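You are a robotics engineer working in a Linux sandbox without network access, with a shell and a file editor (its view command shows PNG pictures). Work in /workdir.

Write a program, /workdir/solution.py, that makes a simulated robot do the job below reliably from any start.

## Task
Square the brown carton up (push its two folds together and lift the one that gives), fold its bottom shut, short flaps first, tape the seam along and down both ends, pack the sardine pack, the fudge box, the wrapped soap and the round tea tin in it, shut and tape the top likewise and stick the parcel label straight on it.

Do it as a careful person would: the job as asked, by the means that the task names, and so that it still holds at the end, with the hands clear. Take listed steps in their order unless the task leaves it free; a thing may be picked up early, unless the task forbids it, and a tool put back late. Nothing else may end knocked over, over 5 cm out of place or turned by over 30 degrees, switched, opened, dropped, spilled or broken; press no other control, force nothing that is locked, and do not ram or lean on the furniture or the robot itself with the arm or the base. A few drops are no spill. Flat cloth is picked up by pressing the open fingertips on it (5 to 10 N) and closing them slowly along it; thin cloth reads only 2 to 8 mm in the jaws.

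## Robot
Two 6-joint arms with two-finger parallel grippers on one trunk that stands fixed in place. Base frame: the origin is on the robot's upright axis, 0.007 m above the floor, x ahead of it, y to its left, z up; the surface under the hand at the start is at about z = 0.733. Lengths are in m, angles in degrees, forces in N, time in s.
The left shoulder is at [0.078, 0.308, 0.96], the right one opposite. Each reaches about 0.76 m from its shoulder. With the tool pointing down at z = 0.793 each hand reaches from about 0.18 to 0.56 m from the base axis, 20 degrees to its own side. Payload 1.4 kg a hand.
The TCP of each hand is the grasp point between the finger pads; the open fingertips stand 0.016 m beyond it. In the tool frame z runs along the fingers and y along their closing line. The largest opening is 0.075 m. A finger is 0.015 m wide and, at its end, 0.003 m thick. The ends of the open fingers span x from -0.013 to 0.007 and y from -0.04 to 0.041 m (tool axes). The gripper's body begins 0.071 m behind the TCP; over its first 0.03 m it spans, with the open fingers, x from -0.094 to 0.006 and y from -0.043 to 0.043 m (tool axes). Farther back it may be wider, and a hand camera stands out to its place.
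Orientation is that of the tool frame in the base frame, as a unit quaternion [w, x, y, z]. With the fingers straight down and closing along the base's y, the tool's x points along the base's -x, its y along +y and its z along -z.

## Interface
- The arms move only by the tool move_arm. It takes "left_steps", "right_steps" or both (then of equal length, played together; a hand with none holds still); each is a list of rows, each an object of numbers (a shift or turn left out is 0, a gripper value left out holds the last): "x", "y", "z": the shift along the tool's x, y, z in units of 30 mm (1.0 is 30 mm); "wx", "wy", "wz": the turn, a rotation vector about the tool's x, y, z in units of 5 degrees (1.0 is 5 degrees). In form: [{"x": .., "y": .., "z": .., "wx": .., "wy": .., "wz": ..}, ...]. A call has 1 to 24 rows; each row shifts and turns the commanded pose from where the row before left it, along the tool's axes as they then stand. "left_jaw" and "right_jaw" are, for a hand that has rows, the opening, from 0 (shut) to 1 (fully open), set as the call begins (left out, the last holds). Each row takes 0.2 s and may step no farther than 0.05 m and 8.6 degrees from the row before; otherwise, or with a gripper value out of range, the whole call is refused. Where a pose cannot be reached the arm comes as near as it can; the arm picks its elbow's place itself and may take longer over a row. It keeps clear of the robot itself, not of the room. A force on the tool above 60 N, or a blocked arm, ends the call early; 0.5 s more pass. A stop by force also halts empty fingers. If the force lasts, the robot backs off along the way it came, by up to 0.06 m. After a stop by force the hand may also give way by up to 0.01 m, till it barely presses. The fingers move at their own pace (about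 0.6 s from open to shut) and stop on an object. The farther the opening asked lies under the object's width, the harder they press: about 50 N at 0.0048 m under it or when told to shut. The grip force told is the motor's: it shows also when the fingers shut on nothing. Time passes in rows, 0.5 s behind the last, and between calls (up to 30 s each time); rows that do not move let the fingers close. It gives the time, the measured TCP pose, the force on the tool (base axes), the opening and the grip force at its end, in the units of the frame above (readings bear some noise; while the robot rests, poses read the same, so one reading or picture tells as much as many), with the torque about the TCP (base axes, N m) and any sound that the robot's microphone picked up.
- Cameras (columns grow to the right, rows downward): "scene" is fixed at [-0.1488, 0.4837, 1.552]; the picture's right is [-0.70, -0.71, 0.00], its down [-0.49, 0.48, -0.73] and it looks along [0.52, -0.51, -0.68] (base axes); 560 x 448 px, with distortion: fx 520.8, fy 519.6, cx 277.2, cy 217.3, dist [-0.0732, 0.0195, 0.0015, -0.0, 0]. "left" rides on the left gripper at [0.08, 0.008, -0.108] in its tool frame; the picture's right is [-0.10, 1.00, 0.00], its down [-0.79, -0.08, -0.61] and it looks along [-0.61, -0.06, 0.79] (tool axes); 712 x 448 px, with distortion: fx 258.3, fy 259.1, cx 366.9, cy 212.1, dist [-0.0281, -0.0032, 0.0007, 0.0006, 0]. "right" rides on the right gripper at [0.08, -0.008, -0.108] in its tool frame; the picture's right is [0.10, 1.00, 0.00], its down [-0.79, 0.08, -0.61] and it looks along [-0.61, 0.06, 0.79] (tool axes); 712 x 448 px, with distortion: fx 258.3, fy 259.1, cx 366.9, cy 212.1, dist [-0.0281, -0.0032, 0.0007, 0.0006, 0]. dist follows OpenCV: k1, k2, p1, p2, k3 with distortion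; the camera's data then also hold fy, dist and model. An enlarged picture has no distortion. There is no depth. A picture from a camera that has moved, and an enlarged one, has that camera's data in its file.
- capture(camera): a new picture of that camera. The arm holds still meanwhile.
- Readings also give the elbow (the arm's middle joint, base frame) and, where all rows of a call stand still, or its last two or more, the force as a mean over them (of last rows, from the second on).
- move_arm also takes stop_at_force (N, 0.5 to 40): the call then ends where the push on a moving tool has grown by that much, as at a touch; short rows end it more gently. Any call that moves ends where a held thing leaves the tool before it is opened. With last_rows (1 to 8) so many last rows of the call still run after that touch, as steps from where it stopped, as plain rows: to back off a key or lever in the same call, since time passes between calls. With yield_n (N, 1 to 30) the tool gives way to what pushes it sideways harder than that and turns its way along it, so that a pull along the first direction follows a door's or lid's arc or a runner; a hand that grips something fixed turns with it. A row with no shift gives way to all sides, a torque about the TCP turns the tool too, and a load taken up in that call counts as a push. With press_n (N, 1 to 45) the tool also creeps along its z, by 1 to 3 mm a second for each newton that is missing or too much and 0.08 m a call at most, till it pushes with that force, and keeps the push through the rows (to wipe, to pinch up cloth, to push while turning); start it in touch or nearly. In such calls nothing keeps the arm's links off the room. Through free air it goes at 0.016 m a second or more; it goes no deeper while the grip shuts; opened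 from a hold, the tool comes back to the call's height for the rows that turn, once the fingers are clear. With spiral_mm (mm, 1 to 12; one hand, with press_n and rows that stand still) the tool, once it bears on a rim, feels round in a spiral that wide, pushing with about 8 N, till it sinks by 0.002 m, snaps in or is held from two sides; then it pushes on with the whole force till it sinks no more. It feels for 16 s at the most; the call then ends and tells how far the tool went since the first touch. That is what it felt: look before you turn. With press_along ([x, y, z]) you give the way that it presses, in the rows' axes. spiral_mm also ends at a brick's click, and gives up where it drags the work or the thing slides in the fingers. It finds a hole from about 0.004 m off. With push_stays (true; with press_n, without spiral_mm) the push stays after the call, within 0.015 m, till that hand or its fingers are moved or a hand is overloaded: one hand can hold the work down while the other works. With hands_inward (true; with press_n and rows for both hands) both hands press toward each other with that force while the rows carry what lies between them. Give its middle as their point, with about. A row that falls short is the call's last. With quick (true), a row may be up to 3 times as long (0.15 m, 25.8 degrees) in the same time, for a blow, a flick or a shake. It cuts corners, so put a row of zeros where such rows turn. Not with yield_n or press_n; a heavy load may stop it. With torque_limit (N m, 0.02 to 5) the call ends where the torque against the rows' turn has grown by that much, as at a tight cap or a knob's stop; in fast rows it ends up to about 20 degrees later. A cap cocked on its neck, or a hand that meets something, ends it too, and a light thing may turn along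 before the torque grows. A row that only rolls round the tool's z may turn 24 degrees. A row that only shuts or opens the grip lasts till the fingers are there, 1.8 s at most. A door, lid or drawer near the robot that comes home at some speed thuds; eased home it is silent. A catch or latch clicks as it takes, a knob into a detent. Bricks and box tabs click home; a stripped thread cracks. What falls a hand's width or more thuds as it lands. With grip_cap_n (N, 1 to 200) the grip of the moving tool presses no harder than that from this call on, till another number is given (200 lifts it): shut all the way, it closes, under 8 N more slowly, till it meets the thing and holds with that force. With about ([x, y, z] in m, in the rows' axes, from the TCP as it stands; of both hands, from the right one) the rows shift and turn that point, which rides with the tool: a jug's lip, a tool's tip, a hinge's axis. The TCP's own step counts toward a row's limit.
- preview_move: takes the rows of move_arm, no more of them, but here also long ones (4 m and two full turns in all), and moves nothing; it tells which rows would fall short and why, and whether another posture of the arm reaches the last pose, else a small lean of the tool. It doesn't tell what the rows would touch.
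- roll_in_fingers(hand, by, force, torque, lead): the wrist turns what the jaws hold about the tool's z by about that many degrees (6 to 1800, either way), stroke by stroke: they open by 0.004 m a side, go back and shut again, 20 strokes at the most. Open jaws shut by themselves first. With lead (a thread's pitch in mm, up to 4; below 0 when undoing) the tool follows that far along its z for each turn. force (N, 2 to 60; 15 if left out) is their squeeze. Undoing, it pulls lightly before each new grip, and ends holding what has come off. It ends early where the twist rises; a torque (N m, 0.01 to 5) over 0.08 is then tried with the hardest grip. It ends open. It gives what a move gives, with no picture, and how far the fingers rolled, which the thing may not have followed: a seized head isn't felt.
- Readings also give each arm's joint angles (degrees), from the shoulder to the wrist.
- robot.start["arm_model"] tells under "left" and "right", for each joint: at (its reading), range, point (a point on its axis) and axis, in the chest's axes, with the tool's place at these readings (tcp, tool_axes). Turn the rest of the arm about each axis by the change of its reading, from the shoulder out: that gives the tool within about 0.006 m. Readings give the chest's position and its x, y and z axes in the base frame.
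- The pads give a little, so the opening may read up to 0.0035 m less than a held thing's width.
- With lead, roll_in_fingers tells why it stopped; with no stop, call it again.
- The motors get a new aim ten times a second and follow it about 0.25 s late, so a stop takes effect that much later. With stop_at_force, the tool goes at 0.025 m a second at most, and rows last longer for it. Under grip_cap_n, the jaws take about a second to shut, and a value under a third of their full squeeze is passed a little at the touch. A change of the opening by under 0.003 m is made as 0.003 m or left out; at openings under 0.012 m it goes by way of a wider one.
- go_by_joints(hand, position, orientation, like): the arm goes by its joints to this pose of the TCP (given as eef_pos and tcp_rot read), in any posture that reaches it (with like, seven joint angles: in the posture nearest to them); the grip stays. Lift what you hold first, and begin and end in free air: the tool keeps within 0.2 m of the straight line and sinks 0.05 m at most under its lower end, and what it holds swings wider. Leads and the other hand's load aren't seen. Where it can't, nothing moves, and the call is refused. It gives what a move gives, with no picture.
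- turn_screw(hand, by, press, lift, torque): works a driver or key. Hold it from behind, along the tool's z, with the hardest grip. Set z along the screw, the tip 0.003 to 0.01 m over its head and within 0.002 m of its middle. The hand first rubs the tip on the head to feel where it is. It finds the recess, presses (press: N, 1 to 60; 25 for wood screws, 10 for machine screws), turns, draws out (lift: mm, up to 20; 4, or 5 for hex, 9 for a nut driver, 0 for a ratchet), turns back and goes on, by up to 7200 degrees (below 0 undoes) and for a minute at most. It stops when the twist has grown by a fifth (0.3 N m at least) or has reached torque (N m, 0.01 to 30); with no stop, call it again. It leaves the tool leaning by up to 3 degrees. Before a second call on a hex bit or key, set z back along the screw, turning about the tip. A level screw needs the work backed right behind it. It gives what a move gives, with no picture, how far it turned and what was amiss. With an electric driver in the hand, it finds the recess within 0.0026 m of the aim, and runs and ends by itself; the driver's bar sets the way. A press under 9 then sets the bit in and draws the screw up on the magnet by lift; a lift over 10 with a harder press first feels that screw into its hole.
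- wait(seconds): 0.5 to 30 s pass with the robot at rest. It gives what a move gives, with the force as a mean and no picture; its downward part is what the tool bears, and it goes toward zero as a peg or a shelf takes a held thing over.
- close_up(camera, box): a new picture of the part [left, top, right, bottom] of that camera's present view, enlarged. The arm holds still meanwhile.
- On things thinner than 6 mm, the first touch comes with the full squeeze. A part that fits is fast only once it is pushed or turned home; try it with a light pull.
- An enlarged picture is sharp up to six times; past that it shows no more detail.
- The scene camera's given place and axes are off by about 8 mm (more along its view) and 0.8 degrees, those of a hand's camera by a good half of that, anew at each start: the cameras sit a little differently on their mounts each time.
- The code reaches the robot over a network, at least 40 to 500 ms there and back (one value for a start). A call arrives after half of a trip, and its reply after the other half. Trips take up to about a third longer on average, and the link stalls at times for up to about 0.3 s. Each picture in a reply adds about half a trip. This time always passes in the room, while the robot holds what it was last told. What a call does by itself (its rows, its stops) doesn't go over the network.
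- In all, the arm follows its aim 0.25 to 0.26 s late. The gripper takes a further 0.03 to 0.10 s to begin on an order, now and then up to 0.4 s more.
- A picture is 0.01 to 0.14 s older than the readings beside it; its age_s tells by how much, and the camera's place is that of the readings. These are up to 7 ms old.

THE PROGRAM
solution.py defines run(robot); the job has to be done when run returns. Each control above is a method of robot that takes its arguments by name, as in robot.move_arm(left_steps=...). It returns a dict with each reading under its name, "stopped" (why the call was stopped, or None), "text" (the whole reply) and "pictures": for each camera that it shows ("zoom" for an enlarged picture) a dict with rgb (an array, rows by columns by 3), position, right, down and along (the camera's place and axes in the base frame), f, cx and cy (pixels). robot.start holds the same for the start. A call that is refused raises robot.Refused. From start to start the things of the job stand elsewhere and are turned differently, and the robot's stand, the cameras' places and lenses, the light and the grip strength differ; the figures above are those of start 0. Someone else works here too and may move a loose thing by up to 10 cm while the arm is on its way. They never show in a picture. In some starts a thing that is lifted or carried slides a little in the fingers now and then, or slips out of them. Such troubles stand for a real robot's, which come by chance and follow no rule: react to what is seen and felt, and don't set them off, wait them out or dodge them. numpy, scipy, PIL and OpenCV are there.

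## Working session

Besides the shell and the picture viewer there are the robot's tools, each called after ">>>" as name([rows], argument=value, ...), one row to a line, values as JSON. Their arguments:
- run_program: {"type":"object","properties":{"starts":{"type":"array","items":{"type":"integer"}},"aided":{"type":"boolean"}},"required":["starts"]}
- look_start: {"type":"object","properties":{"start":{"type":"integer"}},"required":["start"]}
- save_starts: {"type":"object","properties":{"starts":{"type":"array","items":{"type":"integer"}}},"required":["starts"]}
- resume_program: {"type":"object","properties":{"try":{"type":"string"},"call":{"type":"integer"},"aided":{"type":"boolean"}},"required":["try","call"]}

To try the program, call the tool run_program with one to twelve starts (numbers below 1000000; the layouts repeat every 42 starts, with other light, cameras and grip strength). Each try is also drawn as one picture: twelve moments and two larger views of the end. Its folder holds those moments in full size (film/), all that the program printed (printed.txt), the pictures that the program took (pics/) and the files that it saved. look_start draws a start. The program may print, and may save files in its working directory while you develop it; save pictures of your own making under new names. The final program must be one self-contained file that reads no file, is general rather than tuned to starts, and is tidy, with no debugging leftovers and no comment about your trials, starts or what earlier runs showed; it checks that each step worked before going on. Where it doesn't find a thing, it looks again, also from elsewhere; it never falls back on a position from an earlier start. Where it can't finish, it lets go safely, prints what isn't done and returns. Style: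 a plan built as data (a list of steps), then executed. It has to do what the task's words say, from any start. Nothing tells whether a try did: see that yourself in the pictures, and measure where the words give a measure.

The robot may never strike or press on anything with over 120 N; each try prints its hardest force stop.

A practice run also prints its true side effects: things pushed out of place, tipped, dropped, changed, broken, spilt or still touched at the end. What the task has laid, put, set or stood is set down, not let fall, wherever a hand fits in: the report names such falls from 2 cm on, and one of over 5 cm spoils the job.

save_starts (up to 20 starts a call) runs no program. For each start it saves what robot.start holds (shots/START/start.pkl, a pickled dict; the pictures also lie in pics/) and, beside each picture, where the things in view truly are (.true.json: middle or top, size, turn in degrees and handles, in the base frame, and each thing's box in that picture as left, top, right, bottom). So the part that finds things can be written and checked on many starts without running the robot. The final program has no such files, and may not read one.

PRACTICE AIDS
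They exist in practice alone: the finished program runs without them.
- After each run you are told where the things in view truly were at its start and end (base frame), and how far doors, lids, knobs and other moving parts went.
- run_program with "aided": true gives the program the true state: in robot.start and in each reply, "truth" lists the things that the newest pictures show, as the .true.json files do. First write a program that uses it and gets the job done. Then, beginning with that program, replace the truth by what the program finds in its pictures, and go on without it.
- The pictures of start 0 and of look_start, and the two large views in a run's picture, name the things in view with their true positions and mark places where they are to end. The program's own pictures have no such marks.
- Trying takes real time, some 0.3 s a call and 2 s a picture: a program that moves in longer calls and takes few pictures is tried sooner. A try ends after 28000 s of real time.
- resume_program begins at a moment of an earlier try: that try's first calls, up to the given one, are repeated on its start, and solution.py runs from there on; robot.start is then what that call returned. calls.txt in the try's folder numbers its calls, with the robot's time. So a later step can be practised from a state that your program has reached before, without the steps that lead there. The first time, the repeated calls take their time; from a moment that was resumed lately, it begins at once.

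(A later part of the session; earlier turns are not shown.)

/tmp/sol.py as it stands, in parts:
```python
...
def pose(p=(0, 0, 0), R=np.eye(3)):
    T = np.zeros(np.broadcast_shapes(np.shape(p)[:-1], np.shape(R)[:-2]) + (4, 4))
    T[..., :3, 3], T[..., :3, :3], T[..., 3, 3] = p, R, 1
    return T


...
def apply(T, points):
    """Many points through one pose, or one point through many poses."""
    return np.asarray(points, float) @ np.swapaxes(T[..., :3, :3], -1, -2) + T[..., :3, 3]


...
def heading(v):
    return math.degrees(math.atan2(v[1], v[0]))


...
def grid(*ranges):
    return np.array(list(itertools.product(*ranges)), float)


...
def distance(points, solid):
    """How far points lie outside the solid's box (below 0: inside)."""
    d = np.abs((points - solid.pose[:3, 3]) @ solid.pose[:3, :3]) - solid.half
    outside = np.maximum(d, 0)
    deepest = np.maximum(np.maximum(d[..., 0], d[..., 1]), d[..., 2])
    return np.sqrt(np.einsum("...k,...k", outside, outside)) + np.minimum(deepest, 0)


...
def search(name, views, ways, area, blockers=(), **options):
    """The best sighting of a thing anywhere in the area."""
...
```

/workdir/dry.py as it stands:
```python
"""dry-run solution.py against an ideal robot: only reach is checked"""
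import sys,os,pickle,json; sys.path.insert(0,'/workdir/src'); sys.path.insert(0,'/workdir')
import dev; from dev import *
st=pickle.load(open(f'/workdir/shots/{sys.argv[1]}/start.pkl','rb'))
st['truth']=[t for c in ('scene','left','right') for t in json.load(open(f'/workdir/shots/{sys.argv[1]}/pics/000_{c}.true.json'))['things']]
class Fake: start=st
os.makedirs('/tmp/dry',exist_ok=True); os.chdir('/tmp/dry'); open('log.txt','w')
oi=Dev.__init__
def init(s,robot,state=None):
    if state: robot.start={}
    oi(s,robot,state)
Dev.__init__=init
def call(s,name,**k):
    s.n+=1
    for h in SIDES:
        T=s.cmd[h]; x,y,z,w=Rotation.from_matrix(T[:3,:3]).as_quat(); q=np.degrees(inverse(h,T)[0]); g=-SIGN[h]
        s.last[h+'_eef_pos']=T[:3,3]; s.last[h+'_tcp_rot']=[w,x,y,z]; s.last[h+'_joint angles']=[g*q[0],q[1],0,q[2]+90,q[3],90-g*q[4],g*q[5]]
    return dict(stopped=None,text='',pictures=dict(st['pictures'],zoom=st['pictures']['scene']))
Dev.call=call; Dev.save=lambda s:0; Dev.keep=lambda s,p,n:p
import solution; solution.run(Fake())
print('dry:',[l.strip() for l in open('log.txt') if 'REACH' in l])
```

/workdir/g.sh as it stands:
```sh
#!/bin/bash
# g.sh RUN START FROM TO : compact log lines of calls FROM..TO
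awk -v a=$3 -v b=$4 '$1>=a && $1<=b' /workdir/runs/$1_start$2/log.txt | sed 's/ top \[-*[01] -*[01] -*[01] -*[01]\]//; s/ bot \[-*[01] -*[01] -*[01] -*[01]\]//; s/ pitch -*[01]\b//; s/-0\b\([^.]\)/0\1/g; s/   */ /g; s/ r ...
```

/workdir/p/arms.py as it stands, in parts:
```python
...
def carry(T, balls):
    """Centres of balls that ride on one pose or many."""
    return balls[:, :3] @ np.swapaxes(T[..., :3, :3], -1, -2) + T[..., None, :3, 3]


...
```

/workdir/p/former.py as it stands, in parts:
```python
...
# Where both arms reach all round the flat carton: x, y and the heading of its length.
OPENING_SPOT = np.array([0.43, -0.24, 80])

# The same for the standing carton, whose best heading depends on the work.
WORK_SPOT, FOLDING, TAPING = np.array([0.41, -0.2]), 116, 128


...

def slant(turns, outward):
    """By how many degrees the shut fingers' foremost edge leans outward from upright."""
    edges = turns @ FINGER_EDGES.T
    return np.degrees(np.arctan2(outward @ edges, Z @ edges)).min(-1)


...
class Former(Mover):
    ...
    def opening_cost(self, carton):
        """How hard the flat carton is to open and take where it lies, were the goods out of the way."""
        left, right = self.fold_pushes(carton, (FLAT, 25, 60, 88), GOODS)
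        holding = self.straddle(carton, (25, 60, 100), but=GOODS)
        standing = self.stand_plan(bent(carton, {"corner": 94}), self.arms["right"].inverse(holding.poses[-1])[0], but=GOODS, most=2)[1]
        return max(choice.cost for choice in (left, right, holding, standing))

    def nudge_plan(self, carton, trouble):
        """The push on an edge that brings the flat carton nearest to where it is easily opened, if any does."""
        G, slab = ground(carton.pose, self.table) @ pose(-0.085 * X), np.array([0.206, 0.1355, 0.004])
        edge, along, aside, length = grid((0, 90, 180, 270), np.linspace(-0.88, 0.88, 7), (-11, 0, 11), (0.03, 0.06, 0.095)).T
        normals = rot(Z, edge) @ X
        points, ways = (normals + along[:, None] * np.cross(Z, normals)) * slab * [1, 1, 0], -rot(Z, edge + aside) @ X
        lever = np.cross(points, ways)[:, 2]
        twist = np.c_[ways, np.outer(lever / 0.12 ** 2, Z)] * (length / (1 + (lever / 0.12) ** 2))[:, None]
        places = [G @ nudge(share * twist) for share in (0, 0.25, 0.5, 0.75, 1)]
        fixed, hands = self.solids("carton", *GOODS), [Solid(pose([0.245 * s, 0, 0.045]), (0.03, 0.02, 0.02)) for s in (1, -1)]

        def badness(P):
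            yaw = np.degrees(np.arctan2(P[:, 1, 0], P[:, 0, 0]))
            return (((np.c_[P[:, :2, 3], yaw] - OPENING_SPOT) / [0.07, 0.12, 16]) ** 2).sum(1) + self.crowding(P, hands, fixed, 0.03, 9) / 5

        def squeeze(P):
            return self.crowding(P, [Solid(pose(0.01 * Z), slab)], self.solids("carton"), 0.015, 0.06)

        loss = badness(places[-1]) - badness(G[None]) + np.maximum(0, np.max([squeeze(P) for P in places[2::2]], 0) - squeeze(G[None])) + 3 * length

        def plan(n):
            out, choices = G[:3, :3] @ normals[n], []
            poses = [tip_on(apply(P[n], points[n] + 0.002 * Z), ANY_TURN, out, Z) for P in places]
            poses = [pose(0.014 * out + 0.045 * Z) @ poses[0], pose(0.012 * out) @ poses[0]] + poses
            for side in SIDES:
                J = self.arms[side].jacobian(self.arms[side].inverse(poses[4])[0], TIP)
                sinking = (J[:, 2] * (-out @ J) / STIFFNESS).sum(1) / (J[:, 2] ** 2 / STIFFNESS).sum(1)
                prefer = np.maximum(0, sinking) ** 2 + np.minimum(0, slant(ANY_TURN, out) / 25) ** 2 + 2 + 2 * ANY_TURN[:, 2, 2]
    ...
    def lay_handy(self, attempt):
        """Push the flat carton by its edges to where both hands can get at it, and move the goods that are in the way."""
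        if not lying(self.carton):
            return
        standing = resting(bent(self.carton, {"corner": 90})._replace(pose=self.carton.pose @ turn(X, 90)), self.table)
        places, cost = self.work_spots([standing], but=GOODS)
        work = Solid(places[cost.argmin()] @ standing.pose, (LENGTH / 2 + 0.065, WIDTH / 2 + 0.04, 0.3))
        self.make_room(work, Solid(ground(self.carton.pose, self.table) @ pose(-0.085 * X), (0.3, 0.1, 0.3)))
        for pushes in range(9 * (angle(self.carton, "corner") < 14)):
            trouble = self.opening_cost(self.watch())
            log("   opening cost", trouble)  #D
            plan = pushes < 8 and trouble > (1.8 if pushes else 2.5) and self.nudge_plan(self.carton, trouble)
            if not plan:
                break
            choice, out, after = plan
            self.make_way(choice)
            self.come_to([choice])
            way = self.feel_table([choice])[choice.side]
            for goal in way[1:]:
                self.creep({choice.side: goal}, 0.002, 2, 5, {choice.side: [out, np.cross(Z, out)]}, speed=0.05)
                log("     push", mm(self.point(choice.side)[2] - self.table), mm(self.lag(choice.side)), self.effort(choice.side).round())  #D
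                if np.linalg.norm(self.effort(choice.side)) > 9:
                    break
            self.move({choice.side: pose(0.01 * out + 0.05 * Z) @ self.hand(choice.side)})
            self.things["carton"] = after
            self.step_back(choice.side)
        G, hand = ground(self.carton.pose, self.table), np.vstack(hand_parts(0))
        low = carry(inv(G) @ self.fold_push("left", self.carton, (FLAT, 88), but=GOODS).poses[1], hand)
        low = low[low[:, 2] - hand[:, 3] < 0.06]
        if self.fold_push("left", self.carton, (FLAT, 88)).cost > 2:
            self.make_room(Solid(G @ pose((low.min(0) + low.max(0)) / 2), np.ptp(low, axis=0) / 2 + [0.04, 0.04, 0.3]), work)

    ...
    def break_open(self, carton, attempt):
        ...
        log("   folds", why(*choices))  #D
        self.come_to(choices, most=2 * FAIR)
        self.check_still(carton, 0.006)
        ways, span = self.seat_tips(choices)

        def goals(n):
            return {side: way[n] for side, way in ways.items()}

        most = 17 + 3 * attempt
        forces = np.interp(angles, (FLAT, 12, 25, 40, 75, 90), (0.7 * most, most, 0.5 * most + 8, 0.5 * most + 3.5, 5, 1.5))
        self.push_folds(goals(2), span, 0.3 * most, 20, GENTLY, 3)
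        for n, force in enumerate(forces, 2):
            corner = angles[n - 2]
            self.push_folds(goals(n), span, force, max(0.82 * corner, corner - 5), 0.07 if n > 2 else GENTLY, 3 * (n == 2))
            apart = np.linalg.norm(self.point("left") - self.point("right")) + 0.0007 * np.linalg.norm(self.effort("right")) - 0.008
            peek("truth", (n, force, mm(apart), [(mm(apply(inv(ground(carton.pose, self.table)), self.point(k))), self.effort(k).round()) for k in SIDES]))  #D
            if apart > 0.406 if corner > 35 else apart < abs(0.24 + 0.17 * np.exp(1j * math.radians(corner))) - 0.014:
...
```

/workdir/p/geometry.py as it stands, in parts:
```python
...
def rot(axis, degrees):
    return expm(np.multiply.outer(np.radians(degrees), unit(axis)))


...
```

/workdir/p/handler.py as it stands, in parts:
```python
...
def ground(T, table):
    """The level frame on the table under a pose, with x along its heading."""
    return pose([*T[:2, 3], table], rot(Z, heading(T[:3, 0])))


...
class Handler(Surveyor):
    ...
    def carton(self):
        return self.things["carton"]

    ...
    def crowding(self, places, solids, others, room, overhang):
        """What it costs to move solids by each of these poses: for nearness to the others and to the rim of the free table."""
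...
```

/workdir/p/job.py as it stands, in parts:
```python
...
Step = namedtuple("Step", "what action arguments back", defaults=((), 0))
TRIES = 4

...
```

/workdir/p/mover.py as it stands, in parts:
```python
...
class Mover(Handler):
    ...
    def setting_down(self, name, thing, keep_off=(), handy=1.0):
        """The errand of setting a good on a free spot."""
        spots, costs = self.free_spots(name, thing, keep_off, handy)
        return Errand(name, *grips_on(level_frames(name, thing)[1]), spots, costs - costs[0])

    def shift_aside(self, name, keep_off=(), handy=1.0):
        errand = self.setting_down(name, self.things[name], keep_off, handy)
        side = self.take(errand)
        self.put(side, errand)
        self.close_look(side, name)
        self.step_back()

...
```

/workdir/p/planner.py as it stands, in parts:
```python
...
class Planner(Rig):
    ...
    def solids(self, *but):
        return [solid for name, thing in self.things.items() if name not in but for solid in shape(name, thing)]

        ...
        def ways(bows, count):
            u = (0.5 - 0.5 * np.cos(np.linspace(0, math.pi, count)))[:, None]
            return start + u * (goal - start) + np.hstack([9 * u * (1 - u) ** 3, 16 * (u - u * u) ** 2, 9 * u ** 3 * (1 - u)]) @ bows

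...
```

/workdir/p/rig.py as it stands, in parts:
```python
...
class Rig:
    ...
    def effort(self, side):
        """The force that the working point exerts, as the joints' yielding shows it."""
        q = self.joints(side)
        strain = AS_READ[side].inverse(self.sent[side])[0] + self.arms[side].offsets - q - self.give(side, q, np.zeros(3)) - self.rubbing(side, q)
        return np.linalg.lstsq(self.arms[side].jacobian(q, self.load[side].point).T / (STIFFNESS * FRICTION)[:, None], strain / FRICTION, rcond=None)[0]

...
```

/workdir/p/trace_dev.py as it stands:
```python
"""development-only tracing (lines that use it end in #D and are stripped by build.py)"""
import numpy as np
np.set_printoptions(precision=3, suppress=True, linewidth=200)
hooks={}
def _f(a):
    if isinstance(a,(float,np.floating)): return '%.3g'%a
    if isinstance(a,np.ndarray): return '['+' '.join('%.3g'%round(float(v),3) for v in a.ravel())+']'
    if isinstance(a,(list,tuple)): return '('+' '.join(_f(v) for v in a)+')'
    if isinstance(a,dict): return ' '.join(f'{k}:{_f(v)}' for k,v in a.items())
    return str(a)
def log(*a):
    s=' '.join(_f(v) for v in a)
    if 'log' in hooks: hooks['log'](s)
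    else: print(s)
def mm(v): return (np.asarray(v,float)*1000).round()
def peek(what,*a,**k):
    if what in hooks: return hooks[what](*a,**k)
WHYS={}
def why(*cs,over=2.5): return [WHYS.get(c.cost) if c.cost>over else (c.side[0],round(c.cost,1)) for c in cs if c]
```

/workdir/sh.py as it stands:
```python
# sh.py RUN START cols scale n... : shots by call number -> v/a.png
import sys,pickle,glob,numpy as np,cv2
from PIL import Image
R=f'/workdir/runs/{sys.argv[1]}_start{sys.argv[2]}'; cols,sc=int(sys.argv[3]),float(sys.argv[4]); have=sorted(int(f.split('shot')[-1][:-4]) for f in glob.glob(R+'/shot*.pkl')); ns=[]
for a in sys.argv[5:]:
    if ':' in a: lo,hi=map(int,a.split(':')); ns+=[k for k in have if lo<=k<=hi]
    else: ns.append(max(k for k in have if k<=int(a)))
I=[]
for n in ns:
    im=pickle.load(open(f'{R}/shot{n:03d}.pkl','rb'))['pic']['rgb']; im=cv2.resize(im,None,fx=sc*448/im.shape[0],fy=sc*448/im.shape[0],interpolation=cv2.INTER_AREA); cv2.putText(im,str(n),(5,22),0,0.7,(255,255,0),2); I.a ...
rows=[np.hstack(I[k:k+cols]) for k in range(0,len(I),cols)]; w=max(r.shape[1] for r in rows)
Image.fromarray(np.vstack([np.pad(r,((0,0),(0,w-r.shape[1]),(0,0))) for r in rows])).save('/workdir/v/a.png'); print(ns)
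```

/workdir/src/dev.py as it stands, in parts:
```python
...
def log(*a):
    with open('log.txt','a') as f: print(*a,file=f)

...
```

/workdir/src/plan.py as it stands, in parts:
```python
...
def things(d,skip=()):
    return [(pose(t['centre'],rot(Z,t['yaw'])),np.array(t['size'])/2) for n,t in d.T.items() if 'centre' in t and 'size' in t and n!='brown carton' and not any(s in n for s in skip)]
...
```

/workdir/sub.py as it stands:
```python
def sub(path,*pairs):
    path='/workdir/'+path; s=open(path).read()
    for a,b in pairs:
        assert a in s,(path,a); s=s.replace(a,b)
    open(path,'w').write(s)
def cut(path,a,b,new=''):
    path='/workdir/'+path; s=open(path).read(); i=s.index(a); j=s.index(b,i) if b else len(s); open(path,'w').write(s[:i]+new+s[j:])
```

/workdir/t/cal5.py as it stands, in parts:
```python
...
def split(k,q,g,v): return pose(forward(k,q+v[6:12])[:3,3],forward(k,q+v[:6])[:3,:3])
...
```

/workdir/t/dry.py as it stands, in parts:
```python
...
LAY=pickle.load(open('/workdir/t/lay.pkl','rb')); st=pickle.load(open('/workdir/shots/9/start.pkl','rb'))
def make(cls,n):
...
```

```bash
cd /workdir; grep -n "def balls_round" -A12 p/*.py; grep -n "FAILED" runs/098_start3/log.txt | cut -c1-200; W=200 ./g.sh 098 3 60 250 | head -120
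```

```text
p/planner.py:30:def balls_round(solids, frame):
p/planner.py-31-    """Balls that roughly cover solids, in the given frame."""
p/planner.py-32-    balls = []
p/planner.py-33-    for solid in moved(inv(frame), solids):
p/planner.py-34-        r = max(min(solid.half), 0.008)
p/planner.py-35-        inside = np.maximum(np.array(solid.half) - r, 0) * (1 if solid.sides == 4 else 0.8)
p/planner.py-36-        centres = grid(*[np.linspace(-h, h, int(2 * h / (r + 0.025)) + 2) if h > 0.005 else [0] for h in inside])
p/planner.py-37-        balls.append(np.c_[apply(solid.pose, centres), np.full(len(centres), r)])
p/planner.py-38-    return np.concatenate(balls)
p/planner.py-39-
p/planner.py-40-
p/planner.py-41-def viewpoints(side, target, distances, elevations):
p/planner.py-42-    """Tool poses whose camera sees the target just beyond the fingertips."""
86:216 FAILED lay_handy the right hand was held up (lay_handy:165 creep:187 move:182 play:169)
91:245 FAILED lay_handy the jaws missed the wrapped soap (lay_handy:153 make_room:180 shift_aside:170 take:118)
114:305 FAILED lay_handy the right hand was held up (lay_handy:165 creep:187 move:182 play:169)
189:481 FAILED lay_handy the right hand was held up (lay_handy:165 creep:187 move:182 play:169)
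60 gripped fudge 46 47 4.2
61 lifted 46 4.7
64 held fudge 0.947 89 [0 0 2] [0 -1 0] (ERR [1 1 -1])
64 put fudge ((r 0)) [300 75 758]
70 down 16 [2 1 2] [0 0 1]
71 down 0 [2 2 1] [0 0 -2]
76 seen fudge 0.66/0.80 103 [298 73 17] 135 ERR [0 1 -2] -1.3 [0]
78 pick soap ((l 0.1))
83 seen soap 0.88/0.88 121 [286 -15 13] 72 ERR [-1 1 -1] -0.3 [-0.04]
88 gripped soap 50 49 15.2
89 lifted 50 14.8
92 held soap 0.889 53 [-1 0 0] [0 2 0] (ERR [0 1 -3])
92 put soap ((l 0)) [425 50 754]
96 down 16 [0 0 1] [0 0 1]
97 down 0 [2 0 3] [0 0 0]
102 seen soap 0.84/0.84 64 [425 49 11] 45 ERR [2 2 -4] -0.4 [-0.04]
107 see 0.83/0.83 374 [306 -286 89] yaw 97 roll 90 c 2 ERR [-2 -4 -1] -0.5
107 opening cost 36.8
107 nudge [4.96] -0.605 right 0.086 [331 -200] 84.1
112 table felt (([0 -1 -2] [0 0 -4]))
113 push 4 [1 -1 -1] [0 0 1]
114 push 4 [1 4 0] [0 1 1]
115 push 3 [1 -1 0] [0 0 2]
116 push 3 [1 -2 0] [0 0 2]
117 push 3 [1 -1 0] [0 0 2]
119 push 4 [5 11 0] [3 3 1]
125 see 0.81/0.81 377 [345 -226 89] yaw 80 roll 90 c 3 top [1 -1 2 0] bot [1 -1 2 -1] ERR [-2 -5 -1] -0.6 [1 1 -1 2 0 1 -1 2 -1]
125 opening cost 2.74
125 nudge [2.38] 0.406 right 0.0923 [344 -166] 80
130 table felt (([4 -1 0] [1 0 -4]))
131 push 2 [3 -1 0] [0 0 0]
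132 push 2 [2 6 -1] [1 1 -2]
134 push 2 [1 12 0] [1 3 -1]
136 push 3 [2 25 -1] [3 6 0]
138 push 3 [0 41 -1] [4 9 1]
144 see 0.81/0.81 353 [345 -226 89] yaw 80 roll 90 c 3 top [1 -1 3 0] bot [1 0 3 -1] ERR [-2 -4 -1] -0.4 [1 1 -1 3 0 1 0 3 -1]
144 opening cost 2.74
144 nudge [2.35] 0.492 right 0.0997 [344 -166] 80.2
149 table felt (([2 -1 -1] [0 0 -5]))
150 push 2 [1 -1 0] [0 0 0]
151 push 3 [1 7 -1] [1 1 -1]
153 push 2 [-1 13 0] [1 2 -1]
155 push 3 [0 26 -1] [3 6 0]
157 push 3 [-3 41 -1] [3 9 1]
163 see 0.63/0.63 346 [346 -223 88] yaw 81 roll 90 c 4 top [1 0 4 1] bot [1 1 3 -2] ERR [-2 0 -1] -0.3 [2 1 0 4 1 1 1 3 -2]
163 opening cost 3.49
163 nudge [2.24] 0.0963 right 0.0974 [356 -163] 80.9
168 table felt (([4 -3 0] [0 0 -5]))
169 push 1 [3 -3 1] [0 0 0]
170 push 2 [3 7 0] [1 1 -2]
172 push 2 [4 17 0] [3 4 -1]
174 push 3 [1 34 -1] [4 8 1]
176 push 3 [0 50 -1] [5 10 1]
182 see 0.84/0.84 364 [349 -232 89] yaw 82 roll 90 c 3 top [1 -1 4 0] bot [1 1 3 -1] ERR [-2 -5 -1] -0.4 [1 1 -1 4 0 1 0 3 -1]
182 opening cost 3.81
182 nudge [2.17] 0.641 right 0.104 [346 -172] 82.2
187 table felt (([2 -1 -1] [0 0 -5]))
188 push 2 [1 -2 0] [0 0 0]
189 push 3 [1 7 -1] [1 1 -1]
191 push 2 [0 12 0] [1 2 0]
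193 push 3 [0 25 -1] [3 6 0]
195 push 3 [-2 40 -1] [3 8 1]
201 see 0.83/0.83 378 [350 -232 89] yaw 83 roll 90 c 3 top [1 -1 5 0] bot [1 0 4 -1] ERR [-2 -4 0] -0.3 [1 1 -1 5 0 1 0 4 -1]
201 opening cost 4.16
201 nudge [2.1] 0.658 right 0.11 [346 -172] 83
206 table felt (([3 -1 -1] [0 0 -5]))
207 push 2 [2 -1 0] [0 0 -1]
209 push 3 [-2 9 -1] [0 1 -1]
211 push 3 [-1 13 -1] [1 2 -1]
213 push 3 [-1 27 -1] [3 6 0]
215 push 4 [-4 42 -2] [3 8 0]
216 lag [-4 56 -3] [4 11 0]
216 FAILED lay_handy the right hand was held up (lay_handy:165 creep:187 move:182 play:169)
219 at failure TRUE [352 -227 90] yaw 83 roll 90 c 2
232 see 0.81/0.81 441 [349 -230 91] yaw 83 roll 90 c 2 top [1 0 9 -1] bot [1 1 5 -3] ERR [-2 -3 1] -0.4 [0 1 -1 9 -1 1 0 5 -3]
235 pick soap ((l 0.1))
239 seen soap 0.81/0.81 58 [423 50 11] 44 ERR [0 3 -4] -0.6 [-0.04]
245 FAILED lay_handy the jaws missed the soap (lay_handy:153 make_room:180 shift_aside:170 take:118)
248 at failure TRUE [352 -227 89] yaw 83 roll 90 c 2
```

```bash
cd /workdir; cat > t/trunk.py <<'E'
from common import *
from arms import *
import re
rows=[]
for f in sorted(glob.glob('/workdir/runs/0[89]*/log.txt')):
    L=open(f).read().split('\n')
    for i,l in enumerate(L):
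        m=re.search(r'\(2 [\d.]+ \d+ .*TRUE \[(-?\d+) (-?\d+) \d+\] yaw (-?\d+)',l)
        if m:
            x,y,yaw=map(int,m.groups()); G=pose([x/1000,y/1000,.82],rot(Z,yaw)); e=apply(G,grid(np.linspace(-.29,.12,42),[.1355],[0]))
            d=np.maximum(np.abs(e[:,0])-.165,np.abs(e[:,1])-.42)
            cs=[re.search(r'roll (-?\d+) pitch (-?\d+) c (\d+).*bot (.*)',k) for k in L[i+1:i+9]]; cs=[c.groups() for c in cs if c]
            rows.append((round(1000*d.min()),f[14:-8],x,y,yaw,mm(e[d.argmin(),:2]),[c[2] for c in cs[1:4]],[c[3] for c in cs[2:5]]))
for r in sorted(rows,key=lambda r:r[0])[:60]: print(*r)
E
cd t; python3 trunk.py | tr -d "',"
```

```text
-42 098_start86 305 -249 72 [ 121. -378.] [17 2 2] [[-1 0 0 1] [-2 -3 0 3] ERR [-0 -1 1] -0.1 [0 -0 -0 1 0 -1 -3 -0 3]]
-36 098_start86 332 -206 71 [ 129. -379.] [17 2 2] [[-1 0 0 0] [-1 0 0 0] [-1 0 0 1]]
-31 096_start2 340 -206 71 [ 134. -389.] [17 10 2] [[-1 0 -1 0] [-1 0 -0 1] [-1 0 -0 1]]
-28 098_start2 343 -204 71 [ 137. -387.] [17 2 2] [[-1 0 -0 0] [-1 0 -0 1] [-1 0 -0 1]]
-28 098_start86 340 -209 71 [ 134. -392.] [17 13 3] [[-5 5 -4 1] [-1 -0 -0 0] ERR [-3 -1 0] 0.3 [1 -0 -1 1 1 -0 -0 0 -0] [-0 0 -0 0]]
-26 098_start128 342 -205 72 [ 139. -391.] [17 2 2] [[-1 0 0 0] [-0 0 0 0] [-0 0 0 0]]
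-25 084_start6 389 -108 64 [ 140. -309.] [86 85 82] [[-2 -1 0 -0] ERR [-1 -1 -0] 0.3 [1 0 -0 -0 2 -2 -1 -1 -1] [-1 0 1 1] [-1 -1 1 1]]
-25 096_start2 325 -240 74 [ 140. -395.] [16 11 2] [[-8 0 -6 1] [-0 0 0 0] [-0 0 0 0]]
-25 098_start2 323 -240 74 [ 138. -395.] [16 12 2] [[-8 0 -6 1] [0 -0 0 0] [0 -0 0 0]]
-24 098_start86 326 -233 74 [ 141. -388.] [16 12 2] [[-8 0 -6 0] [0 0 0 0] [0 0 0 0]]
-20 098_start44 335 -200 76 [ 145. -400.] [17 14 2] [[-3 7 -6 0] [-2 -1 5 0] ERR [-2 -1 2] 0.1 [0 1 0 8 -1 -1 -2 5 -1] [-1 0 -0 1]]
-18 098_start128 338 -220 74 [ 147. -394.] [17 13 2] [[-4 0 -8 1] [-1 0 0 0] [-1 0 0 0]]
-17 098_start128 347 -195 74 [ 148. -398.] [17 13 4] [[-5 2 -4 0] [-2 1 0 0] ERR [-4 -0 1] 0.6 [2 1 -0 0 2 -1 1 0 -0] [-1 0 -0 1]]
-17 098_start44 332 -208 77 [ 148. -402.] [17 14 24] [[-2 0 -11 1] [-4 0 -3 1] [-4 2 0 1]]
-11 096_start2 341 -213 76 [ 154. -403.] [17 13 2] [[-7 8 -7 0] [-0 0 0 1] [-0 0 0 1]]
-11 098_start44 329 -186 80 [ 152. -409.] [17 14 2] [[-4 0 -9 0] [-1 -0 0 0] [-1 -0 0 0]]
-4 098_start2 347 -205 77 [ 161. -408.] [17 14 60] [[-6 8 -6 0] [-1 2 -0 0] [-1 2 -0 0]]
-2 096_start3 363 -227 73 [ 163. -417.] [17 32 57] [[-1 2 -1 1] [-1 2 -1 1] [-1 2 -1 1]]
-2 098_start45 350 -226 76 [ 163. -416.] [17 35 60] [[-1 2 -0 1] [-1 2 -1 1] [-1 2 -1 1]]
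1 096_start2 339 -232 79 [ 166. -412.] [17 30 59] [[-1 2 -0 2] [-1 1 -0 1] [-1 1 -0 1]]
5 084_start3 356 -217 77 [ 170. -420.] [109 103 104] [[0 0 -0 0] [3 1 0 -1] ERR [-1 -2 2] -0.6 [1 2 -1 -0 1 3 1 0 -1] [-2 0 -1 -2] ERR [0 -3 2] -0.6 [-0 2 -0 -0 1 -2 0 -1 -2]]
10 092_start3 355 -231 78 [ 175. -428.] [22 38 60] [[0 0 0 0] [0 0 0 0] [0 0 0 0]]
14 092_start1 402 -285 64 [ 179. -432.] [22 34 54] [[0 0 -0 0] [0 0 -0 0] [0 0 -0 0]]
15 095_start1 405 -292 63 [ 180. -435.] [21 34 54] [[0 0 -0 0] [0 0 -0 0] [0 0 -0 0]]
15 096_start1 403 -288 64 [ 180. -435.] [21 34 54] [[0 0 -0 0] [0 0 -0 0] [0 0 -0 0]]
17 090_start1 412 -296 61 [ 182. -431.] [22 36 55] [[0 0 -0 0] [0 0 -0 0] [0 0 -0 0]]
22 090_start8 352 -152 84 [ 187. -426.] [22 33 50] [[0 0 -0 0] [0 0 -0 0] [0 0 -0 0]]
35 095_start3 359 -239 84 [ 200. -454.] [20 37 56] [[-0 0 -0 0] [-0 0 -0 0] [-0 0 -0 0]]
42 095_start4 372 -170 84 [ 207. -444.] [21 34 58] [[0 0 -0 0] [0 0 -0 0] [0 0 -0 0]]
48 084_start6 413 -274 73 [ 213. -464.] [101 87 40] [[0 0 -0 0] [-2 -1 3 3] ERR [-1 -0 0] 0.4 [1 -1 -1 4 3 -1 -2 2 3]]
49 092_start6 410 -289 73 [ 213. -469.] [20 34 59] [[0 0 -0 0] [0 0 -0 0] [0 0 -0 0]]
69 095_start19 394 -160 85 [ 234. -437.] [21 34 58] [[0 0 -0 0] [0 0 -0 0] [0 0 -0 0]]
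73 084_start0 384 -191 88 [ 238. -476.] [99 87 87] [[0 0 -0 0] [-1 -1 -1 -1] ERR [3 -5 1] 0.1 [1 -2 -0 1 1 -1 -1 -1 -1] [0 0 -2 -1] ERR [1 -7 2] -0.2 [0 -1 0 2 1 0 0 -2 -1]]
74 095_start16 501 -200 60 [ 239. -383.] [23 36 53] [[0 0 -0 0] [0 0 -0 0] [0 0 -0 0]]
75 096_start0 390 -177 87 [ 240. -460.] [20 35 58] [[0 0 -0 0] [0 0 -0 0] [0 0 -0 0]]
79 095_start17 394 -207 87 [ 244. -490.] [20 34 57] [[0 0 -0 0] [0 0 -0 0] [0 0 -0 0]]
81 096_start17 396 -200 87 [ 246. -483.] [20 34 55] [[0 0 -0 0] [0 0 -0 0] [0 0 -0 0]]
89 092_start5 477 -203 71 [ 254. -433.] [22 35 54] [[0 0 0 0] [0 0 0 0] [0 0 0 0]]
90 095_start14 409 -98 100 [255.  -3.] [20 33 56] [[0 0 -0 0] [0 0 -0 0] [0 0 -0 0]]
93 096_start18 399 -189 89 [ 258. -477.] [19 39 59] [[0 0 -0 0] [0 0 -0 0] [0 0 -0 0]]
99 090_start9 443 -37 81 [ 264. -302.] [23 36 58] [[0 0 -0 0] [0 0 -0 0] [0 0 -0 0]]
100 095_start13 458 -190 78 [ 265. -445.] [21 36 60] [[0 0 -0 0] [0 0 -0 0] [0 0 -0 0]]
104 096_start13 457 -192 79 [ 269. -451.] [20 36 59] [[0 0 -0 0] [0 0 -0 0] [0 0 -0 0]]
111 084_start7 427 -230 98 [ 276. -130.] [] []
115 084_start7 439 -271 103 [ 280. -185.] [92 75 78] [[0 0 -0 0] [-2 6 3 2] ERR [8 -29 -6] 0.3 [10 -4 -0 94 -7 -2 4 3 1] [-2 0 -1 3] ERR [-0 -2 -2] -0.1 [-0 -4 -3 93 -7 -2 -1 -1 3]]
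117 092_start9 442 -125 85 [ 282. -402.] [22 35 53] [[0 0 -0 0] [0 0 -0 0] [0 0 -0 0]]
120 084_start7 439 -250 100 [ 285. -155.] [1] []
120 091_start9 440 -123 86 [ 285. -403.] [21 34 53] [[0 0 -0 0] [0 0 -0 0] [0 0 -0 0]]
138 092_start12 451 -305 87 [ 302. -558.] [21 38 56] [[-0 -0 -0 0] [-0 -0 -0 0] [-0 0 -0 0]]
140 090_start7 460 -255 86 [ 305. -535.] [19 34 56] [[0 0 -0 0] [0 0 -0 0] [0 0 -0 0]]
141 095_start10 452 -132 88 [ 306. -417.] [19 33 57] [[0 0 -0 0] [0 0 -0 0] [0 0 -0 0]]
149 088_start7 452 -248 91 [ 314. -130.] [21 36 57] [[0 0 -0 0] [0 0 -0 0] [0 0 -0 0]]
151 090_start10 458 -137 93 [316. -24.] [19 33 58] [[0 0 -0 0] [0 0 -0 0] [0 0 -0 0]]
151 096_start10 452 -136 90 [ 316. -426.] [20 36 57] [[0 0 -0 0] [0 0 -0 0] [0 0 -0 0]]
158 092_start10 468 -170 95 [323. -62.] [20 34 56] [[0 0 -0 0] [0 0 -0 0] [0 0 -0 0]]
182 084_start5 561 -225 73 [ 347. -463.] [95 83 78] [[0 0 -0 0] [-2 -1 1 3] ERR [1 -2 -4] 0.4 [0 -2 -2 10 1 -2 -1 1 3] [-1 -0 -1 -1] ERR [1 -3 -4] 0.2 [0 -1 -1 10 1 -1 -0 -1 -1]]
182 090_start5 557 -235 74 [ 347. -476.] [20 31 51] [[0 0 -0 0] [0 0 -0 0] [0 0 -0 0]]
189 091_start11 501 -106 96 [354.  -1.] [19 32 59] [[0 0 -0 0] [0 0 -0 0] [0 0 -0 0]]
192 092_start11 502 -108 95 [357.  -0.] [17 31 57] [[0 0 -0 0] [0 0 -0 0] [0 0 -0 0]]
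192 095_start11 502 -108 95 [357.  -0.] [18 32 57] [[0 0 -0 0] [0 0 -0 0] [0 0 -0 0]]
```

```bash
cd /workdir; W=200 ./g.sh 098 128 70 90; sed -n '80,87p' runs/098_start128/read.txt | cut -c1-200;  sed -n '240,246p' runs/098_start3/read.txt | cut -c1-200; awk '$1>=240 && $1<=246' runs/098_start3/read.txt | cut -c1-130;  awk '$1>=81 && $1<=87' runs/098_start128/read.txt | cut -c1-130; grep -n "GOODS =" -A4 p/models.py
```

```text
72 seen fudge 0.95/0.95 138 [297 27 15] -45 ERR [-3 0 -2] 0.6 [-0.03]
74 pick soap ((l 0.5))
78 seen soap 0.82/0.82 123 [432 -53 13] 26 ERR [-3 2 1] -0.3 [-0.03]
86 FAILED lay_handy the jaws missed the soap (lay_handy:153 make_room:180 shift_aside:170 take:118)
89 at failure TRUE [299 -274 86] yaw 74 roll 90 c 2
128 l [450 125 822] q [25 43 81 49 87 -20] F [-1 -1 -4] w 61.7 0 r [243 -354 980] q [-25 -25 124 73 65 -84] F [5 0 4] w 75.0 0
131 l [190 -14 1044] q [85 -17 122 31 116 -56] F [0 -3 4] w 61.7 0 r [243 -354 980] q [-25 -25 124 73 65 -84] F [4 1 2] w 75.0 0
132 l [191 -14 1044] q [85 -17 122 30 116 -56] F [1 -4 4] w 61.7 0 r [243 -356 979] q [-26 -25 124 73 65 -84] F [1 1 4] w 75.0 0
136 l [191 -14 1044] q [85 -17 122 30 116 -56] F [1 -4 4] w 61.7 0 r [182 -550 832] q [-71 14 124 36 85 31] F [1 -1 3] w 0.0 41
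137 l [191 -14 1044] q [85 -17 122 30 116 -56] F [1 -4 3] w 61.7 0 r [162 -575 808] q [-77 19 124 32 88 46] F [1 0 3] w 0.0 40
138 l [191 -14 1044] q [85 -17 122 30 116 -56] F [1 -4 3] w 61.7 0 r [164 -576 808] q [-77 19 124 31 88 46] F [1 2 2] w 0.0 41
139 l [191 -14 1044] q [85 -17 122 30 116 -56] F [2 -4 2] w 61.7 0 r [162 -570 773] q [-77 24 127 24 87 45] F [0 0 3] w 0.0 41
140 l [191 -14 1044] q [85 -17 122 30 116 -56] F [2 -5 4] w 61.7 0 r [161 -569 760] q [-77 26 128 21 88 46] F [-1 -1 9] w 0.0 41
341 l [426 52 779] q [38 47 84 49 85 -96] F [1 -1 1] w 50.4 12 r [267 -341 1017] q [-20 -29 119 74 65 -96] F [2 -3 5] w 0.0 45
342 l [426 52 762] q [38 49 85 46 85 -96] F [-1 0 4] w 50.4 12 r [267 -341 1017] q [-20 -29 119 74 65 -96] F [2 -4 4] w 0.0 44
343 l [426 52 762] q [38 49 85 46 85 -96] F [1 -2 1] w 50.4 12 r [267 -341 1017] q [-20 -29 119 74 65 -96] F [3 -4 3] w 0.0 44
344 l [425 52 762] q [38 49 85 46 85 -96] F [-6 4 1] w 61.6 0 r [267 -341 1017] q [-20 -29 119 74 65 -96] F [3 -2 3] w 0.0 44
345 l [427 51 818] q [38 44 81 55 85 -96] F [0 0 -3] w 61.6 0 r [267 -341 1017] q [-20 -29 119 74 65 -96] F [3 -2 3] w 0.0 45
348 l [320 43 1060] q [43 -13 110 42 72 -76] F [5 -2 4] w 61.6 0 r [267 -341 1017] q [-20 -29 119 74 65 -96] F [2 -4 3] w 0.0 45
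349 l [319 42 1058] q [43 -13 110 41 71 -76] F [5 -2 4] w 61.6 0 r [265 -337 1017] q [-19 -29 119 74 65 -94] F [0 -2 -2] w 0.0 45
240 l [421 51 790] q [38 46 84 51 83 -96] F [0 0 3] w 74.4 0 r [265 -340 1016] q [-20 -30 120 73 65 -96] F [3 -2 5] w 0.0 44
241 l [424 49 792] q [37 46 84 50 83 -97] F [-1 0 -3] w 74.4 0 r [265 -340 1016] q [-20 -30 120 73 65 -96] F [2 -2 4] w 0.0 44
242 l [424 48 758] q [38 49 85 46 83 -97] F [1 1 5] w 74.4 0 r [265 -340 1016] q [-20 -30 120 73 65 -96] F [3 -2 4] w 0.0 44
243 l [425 50 760] q [37 49 86 45 83 -97] F [7 -4 -1] w 39.2 0 r [265 -340 1016] q [-20 -30 120 73 65 -96] F [2 -1 4] w 0.0 44
244 l [423 50 759] q [38 49 86 46 83 -97] F [2 -1 -3] w 0.8 0 r [265 -340 1016] q [-20 -30 120 73 65 -96] F [2 -2 3] w 0.0 44
245 l [424 49 760] q [38 49 86 45 83 -97] F [0 1 -2] w 0.8 0 r [265 -340 1016] q [-20 -30 120 73 65 -96] F [3 -2 4] w 0.0 44
81 l [434 -53 768] q [48 64 56 60 90 -107] F [2 -2 7] w 73.7 0 r [241 -355 979] q [-25 -25 124 74 66 -83] F [3 -5 3] w 75.0 0
82 l [437 -55 767] q [48 65 54 60 90 -107] F [-7 8 7] w 73.7 1 r [241 -355 979] q [-25 -25 124 74 66 -83] F [2 -4 2] w 75.0 0
83 l [438 -55 766] q [48 64 55 60 90 -107] F [4 -4 7] w 73.7 0 r [241 -355 979] q [-25 -25 124 74 66 -83] F [2 -5 3] w 75.0 0
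84 l [437 -52 765] q [48 64 55 60 90 -107] F [6 -5 9] w 37.8 1 r [241 -355 979] q [-25 -25 124 74 66 -83] F [2 -6 3] w 75.0 0
85 l [437 -51 762] q [48 64 56 60 90 -107] F [-2 3 9] w 0.0 45 r [241 -355 979] q [-25 -25 124 74 66 -83] F [2 -4 3] w 75.0 0
86 l [438 -53 763] q [48 65 55 60 90 -107] F [-3 3 5] w 0.0 44 r [241 -355 979] q [-25 -25 124 74 66 -83] F [2 -5 3] w 75.0 0
17:GOODS = {"sardine pack": ("yellow", (0.052, 0.028, 0.0135), 4), "fudge box": ("purple", (0.05, 0.024, 0.018), 4),
18-         "wrapped soap": ("pink", (0.0385, 0.0245, 0.014), 4), "tea tin": ("green", (0.0255, 0.0255, 0.0195), 24)}
19-
20-# The tape gun's frame: origin in the roller, x away from the handle, y towards the roll.
21-ROLL, HANDLE, GUN_MIDDLE, ROLLER = np.array([-0.1073, 0.0578, 0.002]), np.array([-0.23, 0.031, 0]), np.array([-0.115, 0.045, 0]), 0.013
```

```bash
cd /workdir; W=200 ./g.sh 098 3 245 350 | grep -E "soap|trim"; W=200 ./g.sh 098 128 86 130 | grep -E "soap"; python3 sh.py 098 3 2 1 238 246 248 239
```

```text
245 FAILED lay_handy the jaws missed the soap (lay_handy:153 make_room:180 shift_aside:170 take:118)
262 seen soap 0.83/0.83 109 [363 -6 14] 45 ERR [0 -2 0] 0.2 [-0.03]
262 pick soap ((r 0.8))
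267 seen soap 0.90/0.90 96 [363 -3 14] 45 ERR [0 1 0] 0.1 [-0.03]
272 gripped soap 51 50 9.1
276 held soap 0.801 83 [3 1 3] [0 0 0] (ERR [2 2 0])
276 put soap ((r 0)) [425 50 754]
286 seen soap 0.87/0.87 102 [425 50 13] 44 ERR [3 3 -2] -1 [-0.02]
323 pick soap ((l 0))
328 seen soap 0.82/0.82 58 [423 50 12] 45 ERR [1 3 -2] -0.4 [-0.03]
334 gripped soap 50 49 11.8
338 held soap 0.763 36 [-2 0 1] [0 4 0] (ERR [1 1 -2])
338 put soap ((l 0)) [425 50 755]
347 seen soap 0.81/0.81 58 [425 50 12] 44 ERR [1 1 -3] -0.5 [-0.04]
86 FAILED lay_handy the jaws missed the soap (lay_handy:153 make_room:180 shift_aside:170 take:118)
103 seen soap 0.77/0.77 212 [370 -59 12] 24 ERR [-2 1 1] 0 [-0.02]
103 pick soap ((l 0.1))
109 seen soap 0.84/0.84 106 [371 -59 12] 24 ERR [-1 1 1] -0.3 [-0.02]
116 gripped soap 51 50 11.7
120 held soap 0.774 78 [2 1 -1] [0 2 0] (ERR [-1 -2 0])
120 put soap ((l 0)) [450 125 757]
130 seen soap 0.84/0.84 94 [446 125 9] -45 ERR [-1 1 -2] 0.1 [-0.02]
[238, 246, 248, 239]
```

View /workdir/v/a.png

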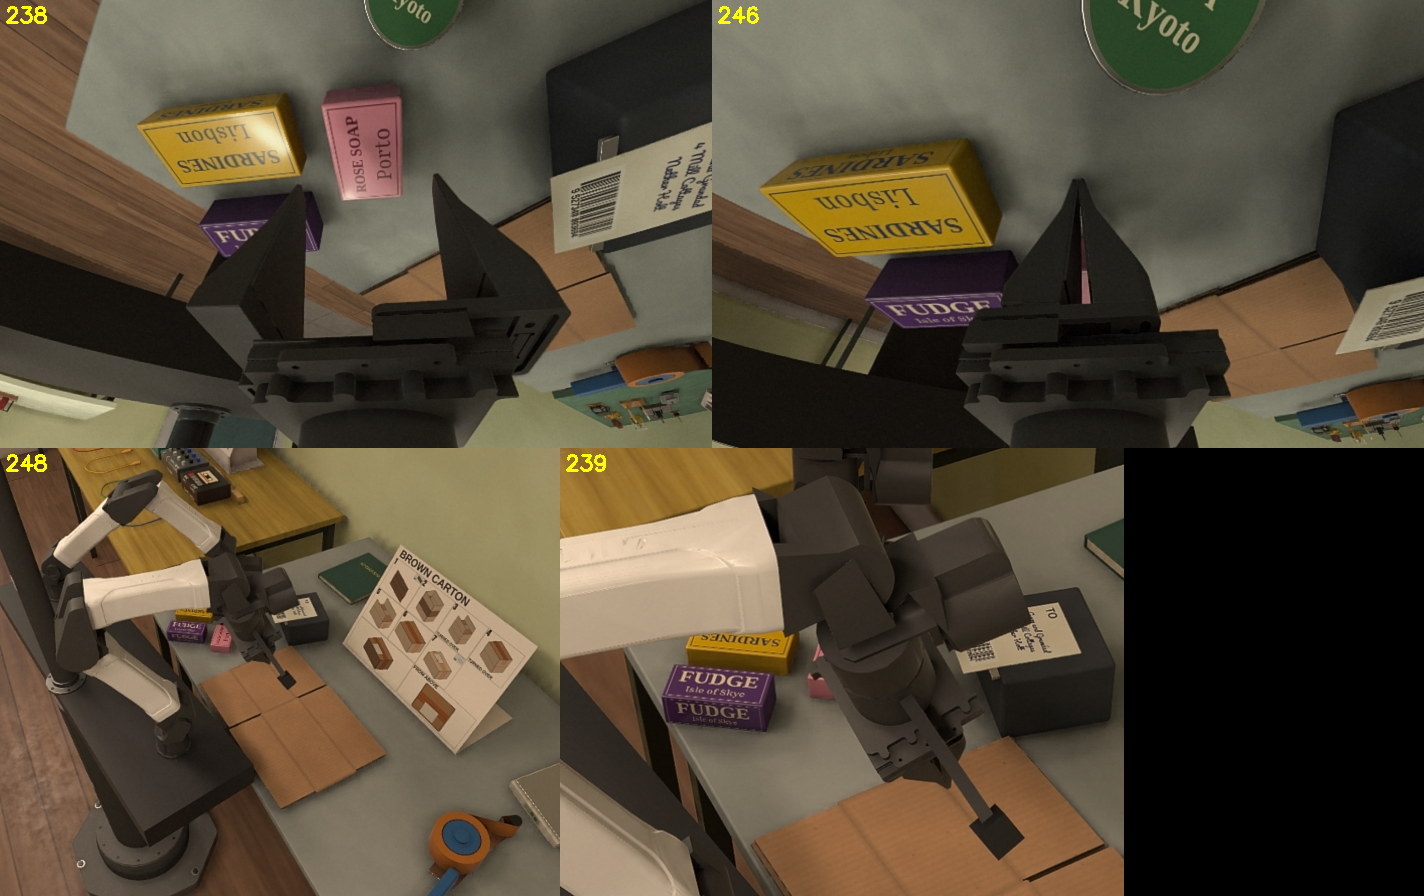

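```bash
cd /workdir; cat > e1.py <<'E'
from sub import *
sub('p/former.py',
("""OPENING_SPOT = np.array([0.43, -0.24, 80])
""","""OPENING_SPOT = np.array([0.43, -0.24, 80])

# The flat carton's half sizes, and its middle in its level frame.
SLAB, SLAB_MIDDLE = np.array([0.206, 0.1355, 0.004]), pose(-0.085 * X)
"""),
("""def slant(turns""",'''def overhung(slabs):
    """What it costs that the flat carton, with its middle at these poses, would catch under the robot's trunk as it opens."""
    rim = grid(np.linspace(-1, 1, 21), (-1, 1), [0], [0]) * [*SLAB, 0]
    near = distance(carry(slabs, rim) * [1, 1, 0] + TRUNK[0].pose[:3, 3], TRUNK[0]).min(-1)
    return np.maximum(0, 0.03 - near) / 0.008


def slant(turns'''),
("""        return max(choice.cost for choice in (left, right, holding, standing))
""","""        return max(overhung(ground(carton.pose, 0) @ SLAB_MIDDLE), *(choice.cost for choice in (left, right, holding, standing)))
"""),
('''    def nudge_plan(self, carton, trouble):
        """The push on an edge that brings the flat carton nearest to where it is easily opened, if any does."""
        G, slab = ground(carton.pose, self.table) @ pose(-0.085 * X), np.array([0.206, 0.1355, 0.004])
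''','''    def nudge_plan(self, carton, trouble, blocked):
        """The push on an edge that brings the flat carton nearest to where it is easily opened, if any does; but not along the blocked ways."""
        G = ground(carton.pose, self.table) @ SLAB_MIDDLE
'''),
("* slab * [1, 1, 0]","* SLAB * [1, 1, 0]"),
("self.crowding(P, hands, fixed, 0.03, 9) / 5\n","self.crowding(P, hands, fixed, 0.03, 9) / 5 + overhung(P)\n"),
("Solid(pose(0.01 * Z), slab)","Solid(pose(0.01 * Z), SLAB)"),
("- squeeze(G[None])) + 3 * length\n","- 0.7 * squeeze(G[None])) + 3 * length\n        loss += sum(99 * (ways @ G[:3, :3].T @ way > 0.7) for way in blocked)\n"),
("Solid(ground(self.carton.pose, self.table) @ pose(-0.085 * X), (0.3, 0.1, 0.3)))\n","Solid(ground(self.carton.pose, self.table) @ SLAB_MIDDLE, (0.3, 0.1, 0.3)))\n        blocked = []\n"),
("self.nudge_plan(self.carton, trouble)","self.nudge_plan(self.carton, trouble, blocked)"),
("""                if np.linalg.norm(self.effort(choice.side)) > 9:
                    break
""","""                if np.linalg.norm(self.effort(choice.side)) > 9 or np.linalg.norm(self.lag(choice.side)) > 0.023:
                    blocked.append(-out)
                    break
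            else:
                blocked = []
"""),
("most = 17 + 3 * attempt","most = 17 + 3 * (attempt % 4)"))
sub('p/job.py',("TRIES = 4","TRIES = 6"))
sub('p/mover.py',("""        errand = self.setting_down(name, self.things[name], keep_off, handy)
        side =""","""        errand = self.setting_down(name, self.things[name], keep_off, handy)
        if keep_off and gap(errand.goals[0], self.things[name].pose)[0] < 0.012:
            return
        side ="""))
E
PYTHONPATH=. python3 e1.py; cat > t/handy2.py <<'E'
from dry import *
from job import *
import trace_dev
for n in map(int,sys.argv[1:]):
    L=[]; trace_dev.hooks['log']=L.append
    j=make(Job,n); j.hunt=lambda n:j.things[n]; c0=j.carton
    try: j.lay_handy(0); e=''
    except Failed as f: e=str(f)
    G=ground(j.carton.pose,j.table)@SLAB_MIDDLE
    print(n,mm(c0.pose[:2,3]),round(heading(c0.pose[:3,0])),'->',mm(j.carton.pose[:2,3]),round(heading(j.carton.pose[:3,0])),'costs',[l.split()[-1] for l in L if 'opening cost' in l],'over',overhung(G).round(1),'sq',j.crowding(G[None],[Solid(pose(0.01*Z),SLAB)],j.solids('carton'),.015,.06).round(1),'picks',sum('gripped' in l for l in L),e,flush=True)
E
cd t; (OPENBLAS_NUM_THREADS=1 python3 handy2.py 0 1 2 3 4 5 6 7 8 9 > h1.txt 2>&1 &) ; OPENBLAS_NUM_THREADS=1 timeout 560 python3 handy2.py 10 11 12 13 14 15 16 17 18 19; cat h1.txt
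```

```text
10 [ 467. -163.] 125 -> [ 471. -125.] 103 costs ['54.2', '1.68'] over 0.0 sq [0.] picks 1 
11 [499. -98.] 96 -> [499. -98.] 96 costs ['1.94'] over 0.0 sq [0.] picks 0 Traceback (most recent call last):
  File "/workdir/t/handy2.py", line 6, in <module>
    j=make(Job,n); j.hunt=lambda n:j.things[n]; c0=j.carton
  File "/workdir/t/dry.py", line 25, in make
    j=Dry(Fake()); j.table,j.things=copy.deepcopy(LAY[n]); j.home=dict(j.things)
                                                  ~~~^^^
KeyError: 12
```

```bash
cd /workdir/t; python3 - <<'E'
from dry import *
import re
for n in range(12,20):
    f=sorted(glob.glob(f'/workdir/runs/09[56]_start{n}/log.txt'))[-1]
    k=[int(l.split()[0]) for l in open(f) if 'STEP 1 ' in l][0]
    with open(f[:-7]+f'ck{k:04d}.pkl','rb') as g: pickle.load(g); d=pickle.load(g)[0]
    LAY[n]=(d['table'],d['things'])
pickle.dump(LAY,open('lay.pkl','wb'))
E
OPENBLAS_NUM_THREADS=1 timeout 560 python3 handy2.py 12 13 14 15 16 17 18 19; sleep 20; cat h1.txt
```

```text
0 [ 383. -198.] 88 -> [ 383. -198.] 88 costs ['2.6'] over 0.0 sq [0.] picks 2 
1 [ 404. -280.] 64 -> [ 404. -280.] 64 costs ['1.62'] over 1.6 sq [0.5] picks 2 Traceback (most recent call last):
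  File "<stdin>", line 4, in <module>
IndexError: list index out of range
Traceback (most recent call last):
  File "/workdir/t/handy2.py", line 6, in <module>
    j=make(Job,n); j.hunt=lambda n:j.things[n]; c0=j.carton
  File "/workdir/t/dry.py", line 25, in make
    j=Dry(Fake()); j.table,j.things=copy.deepcopy(LAY[n]); j.home=dict(j.things)
                                                  ~~~^^^
KeyError: 12
```

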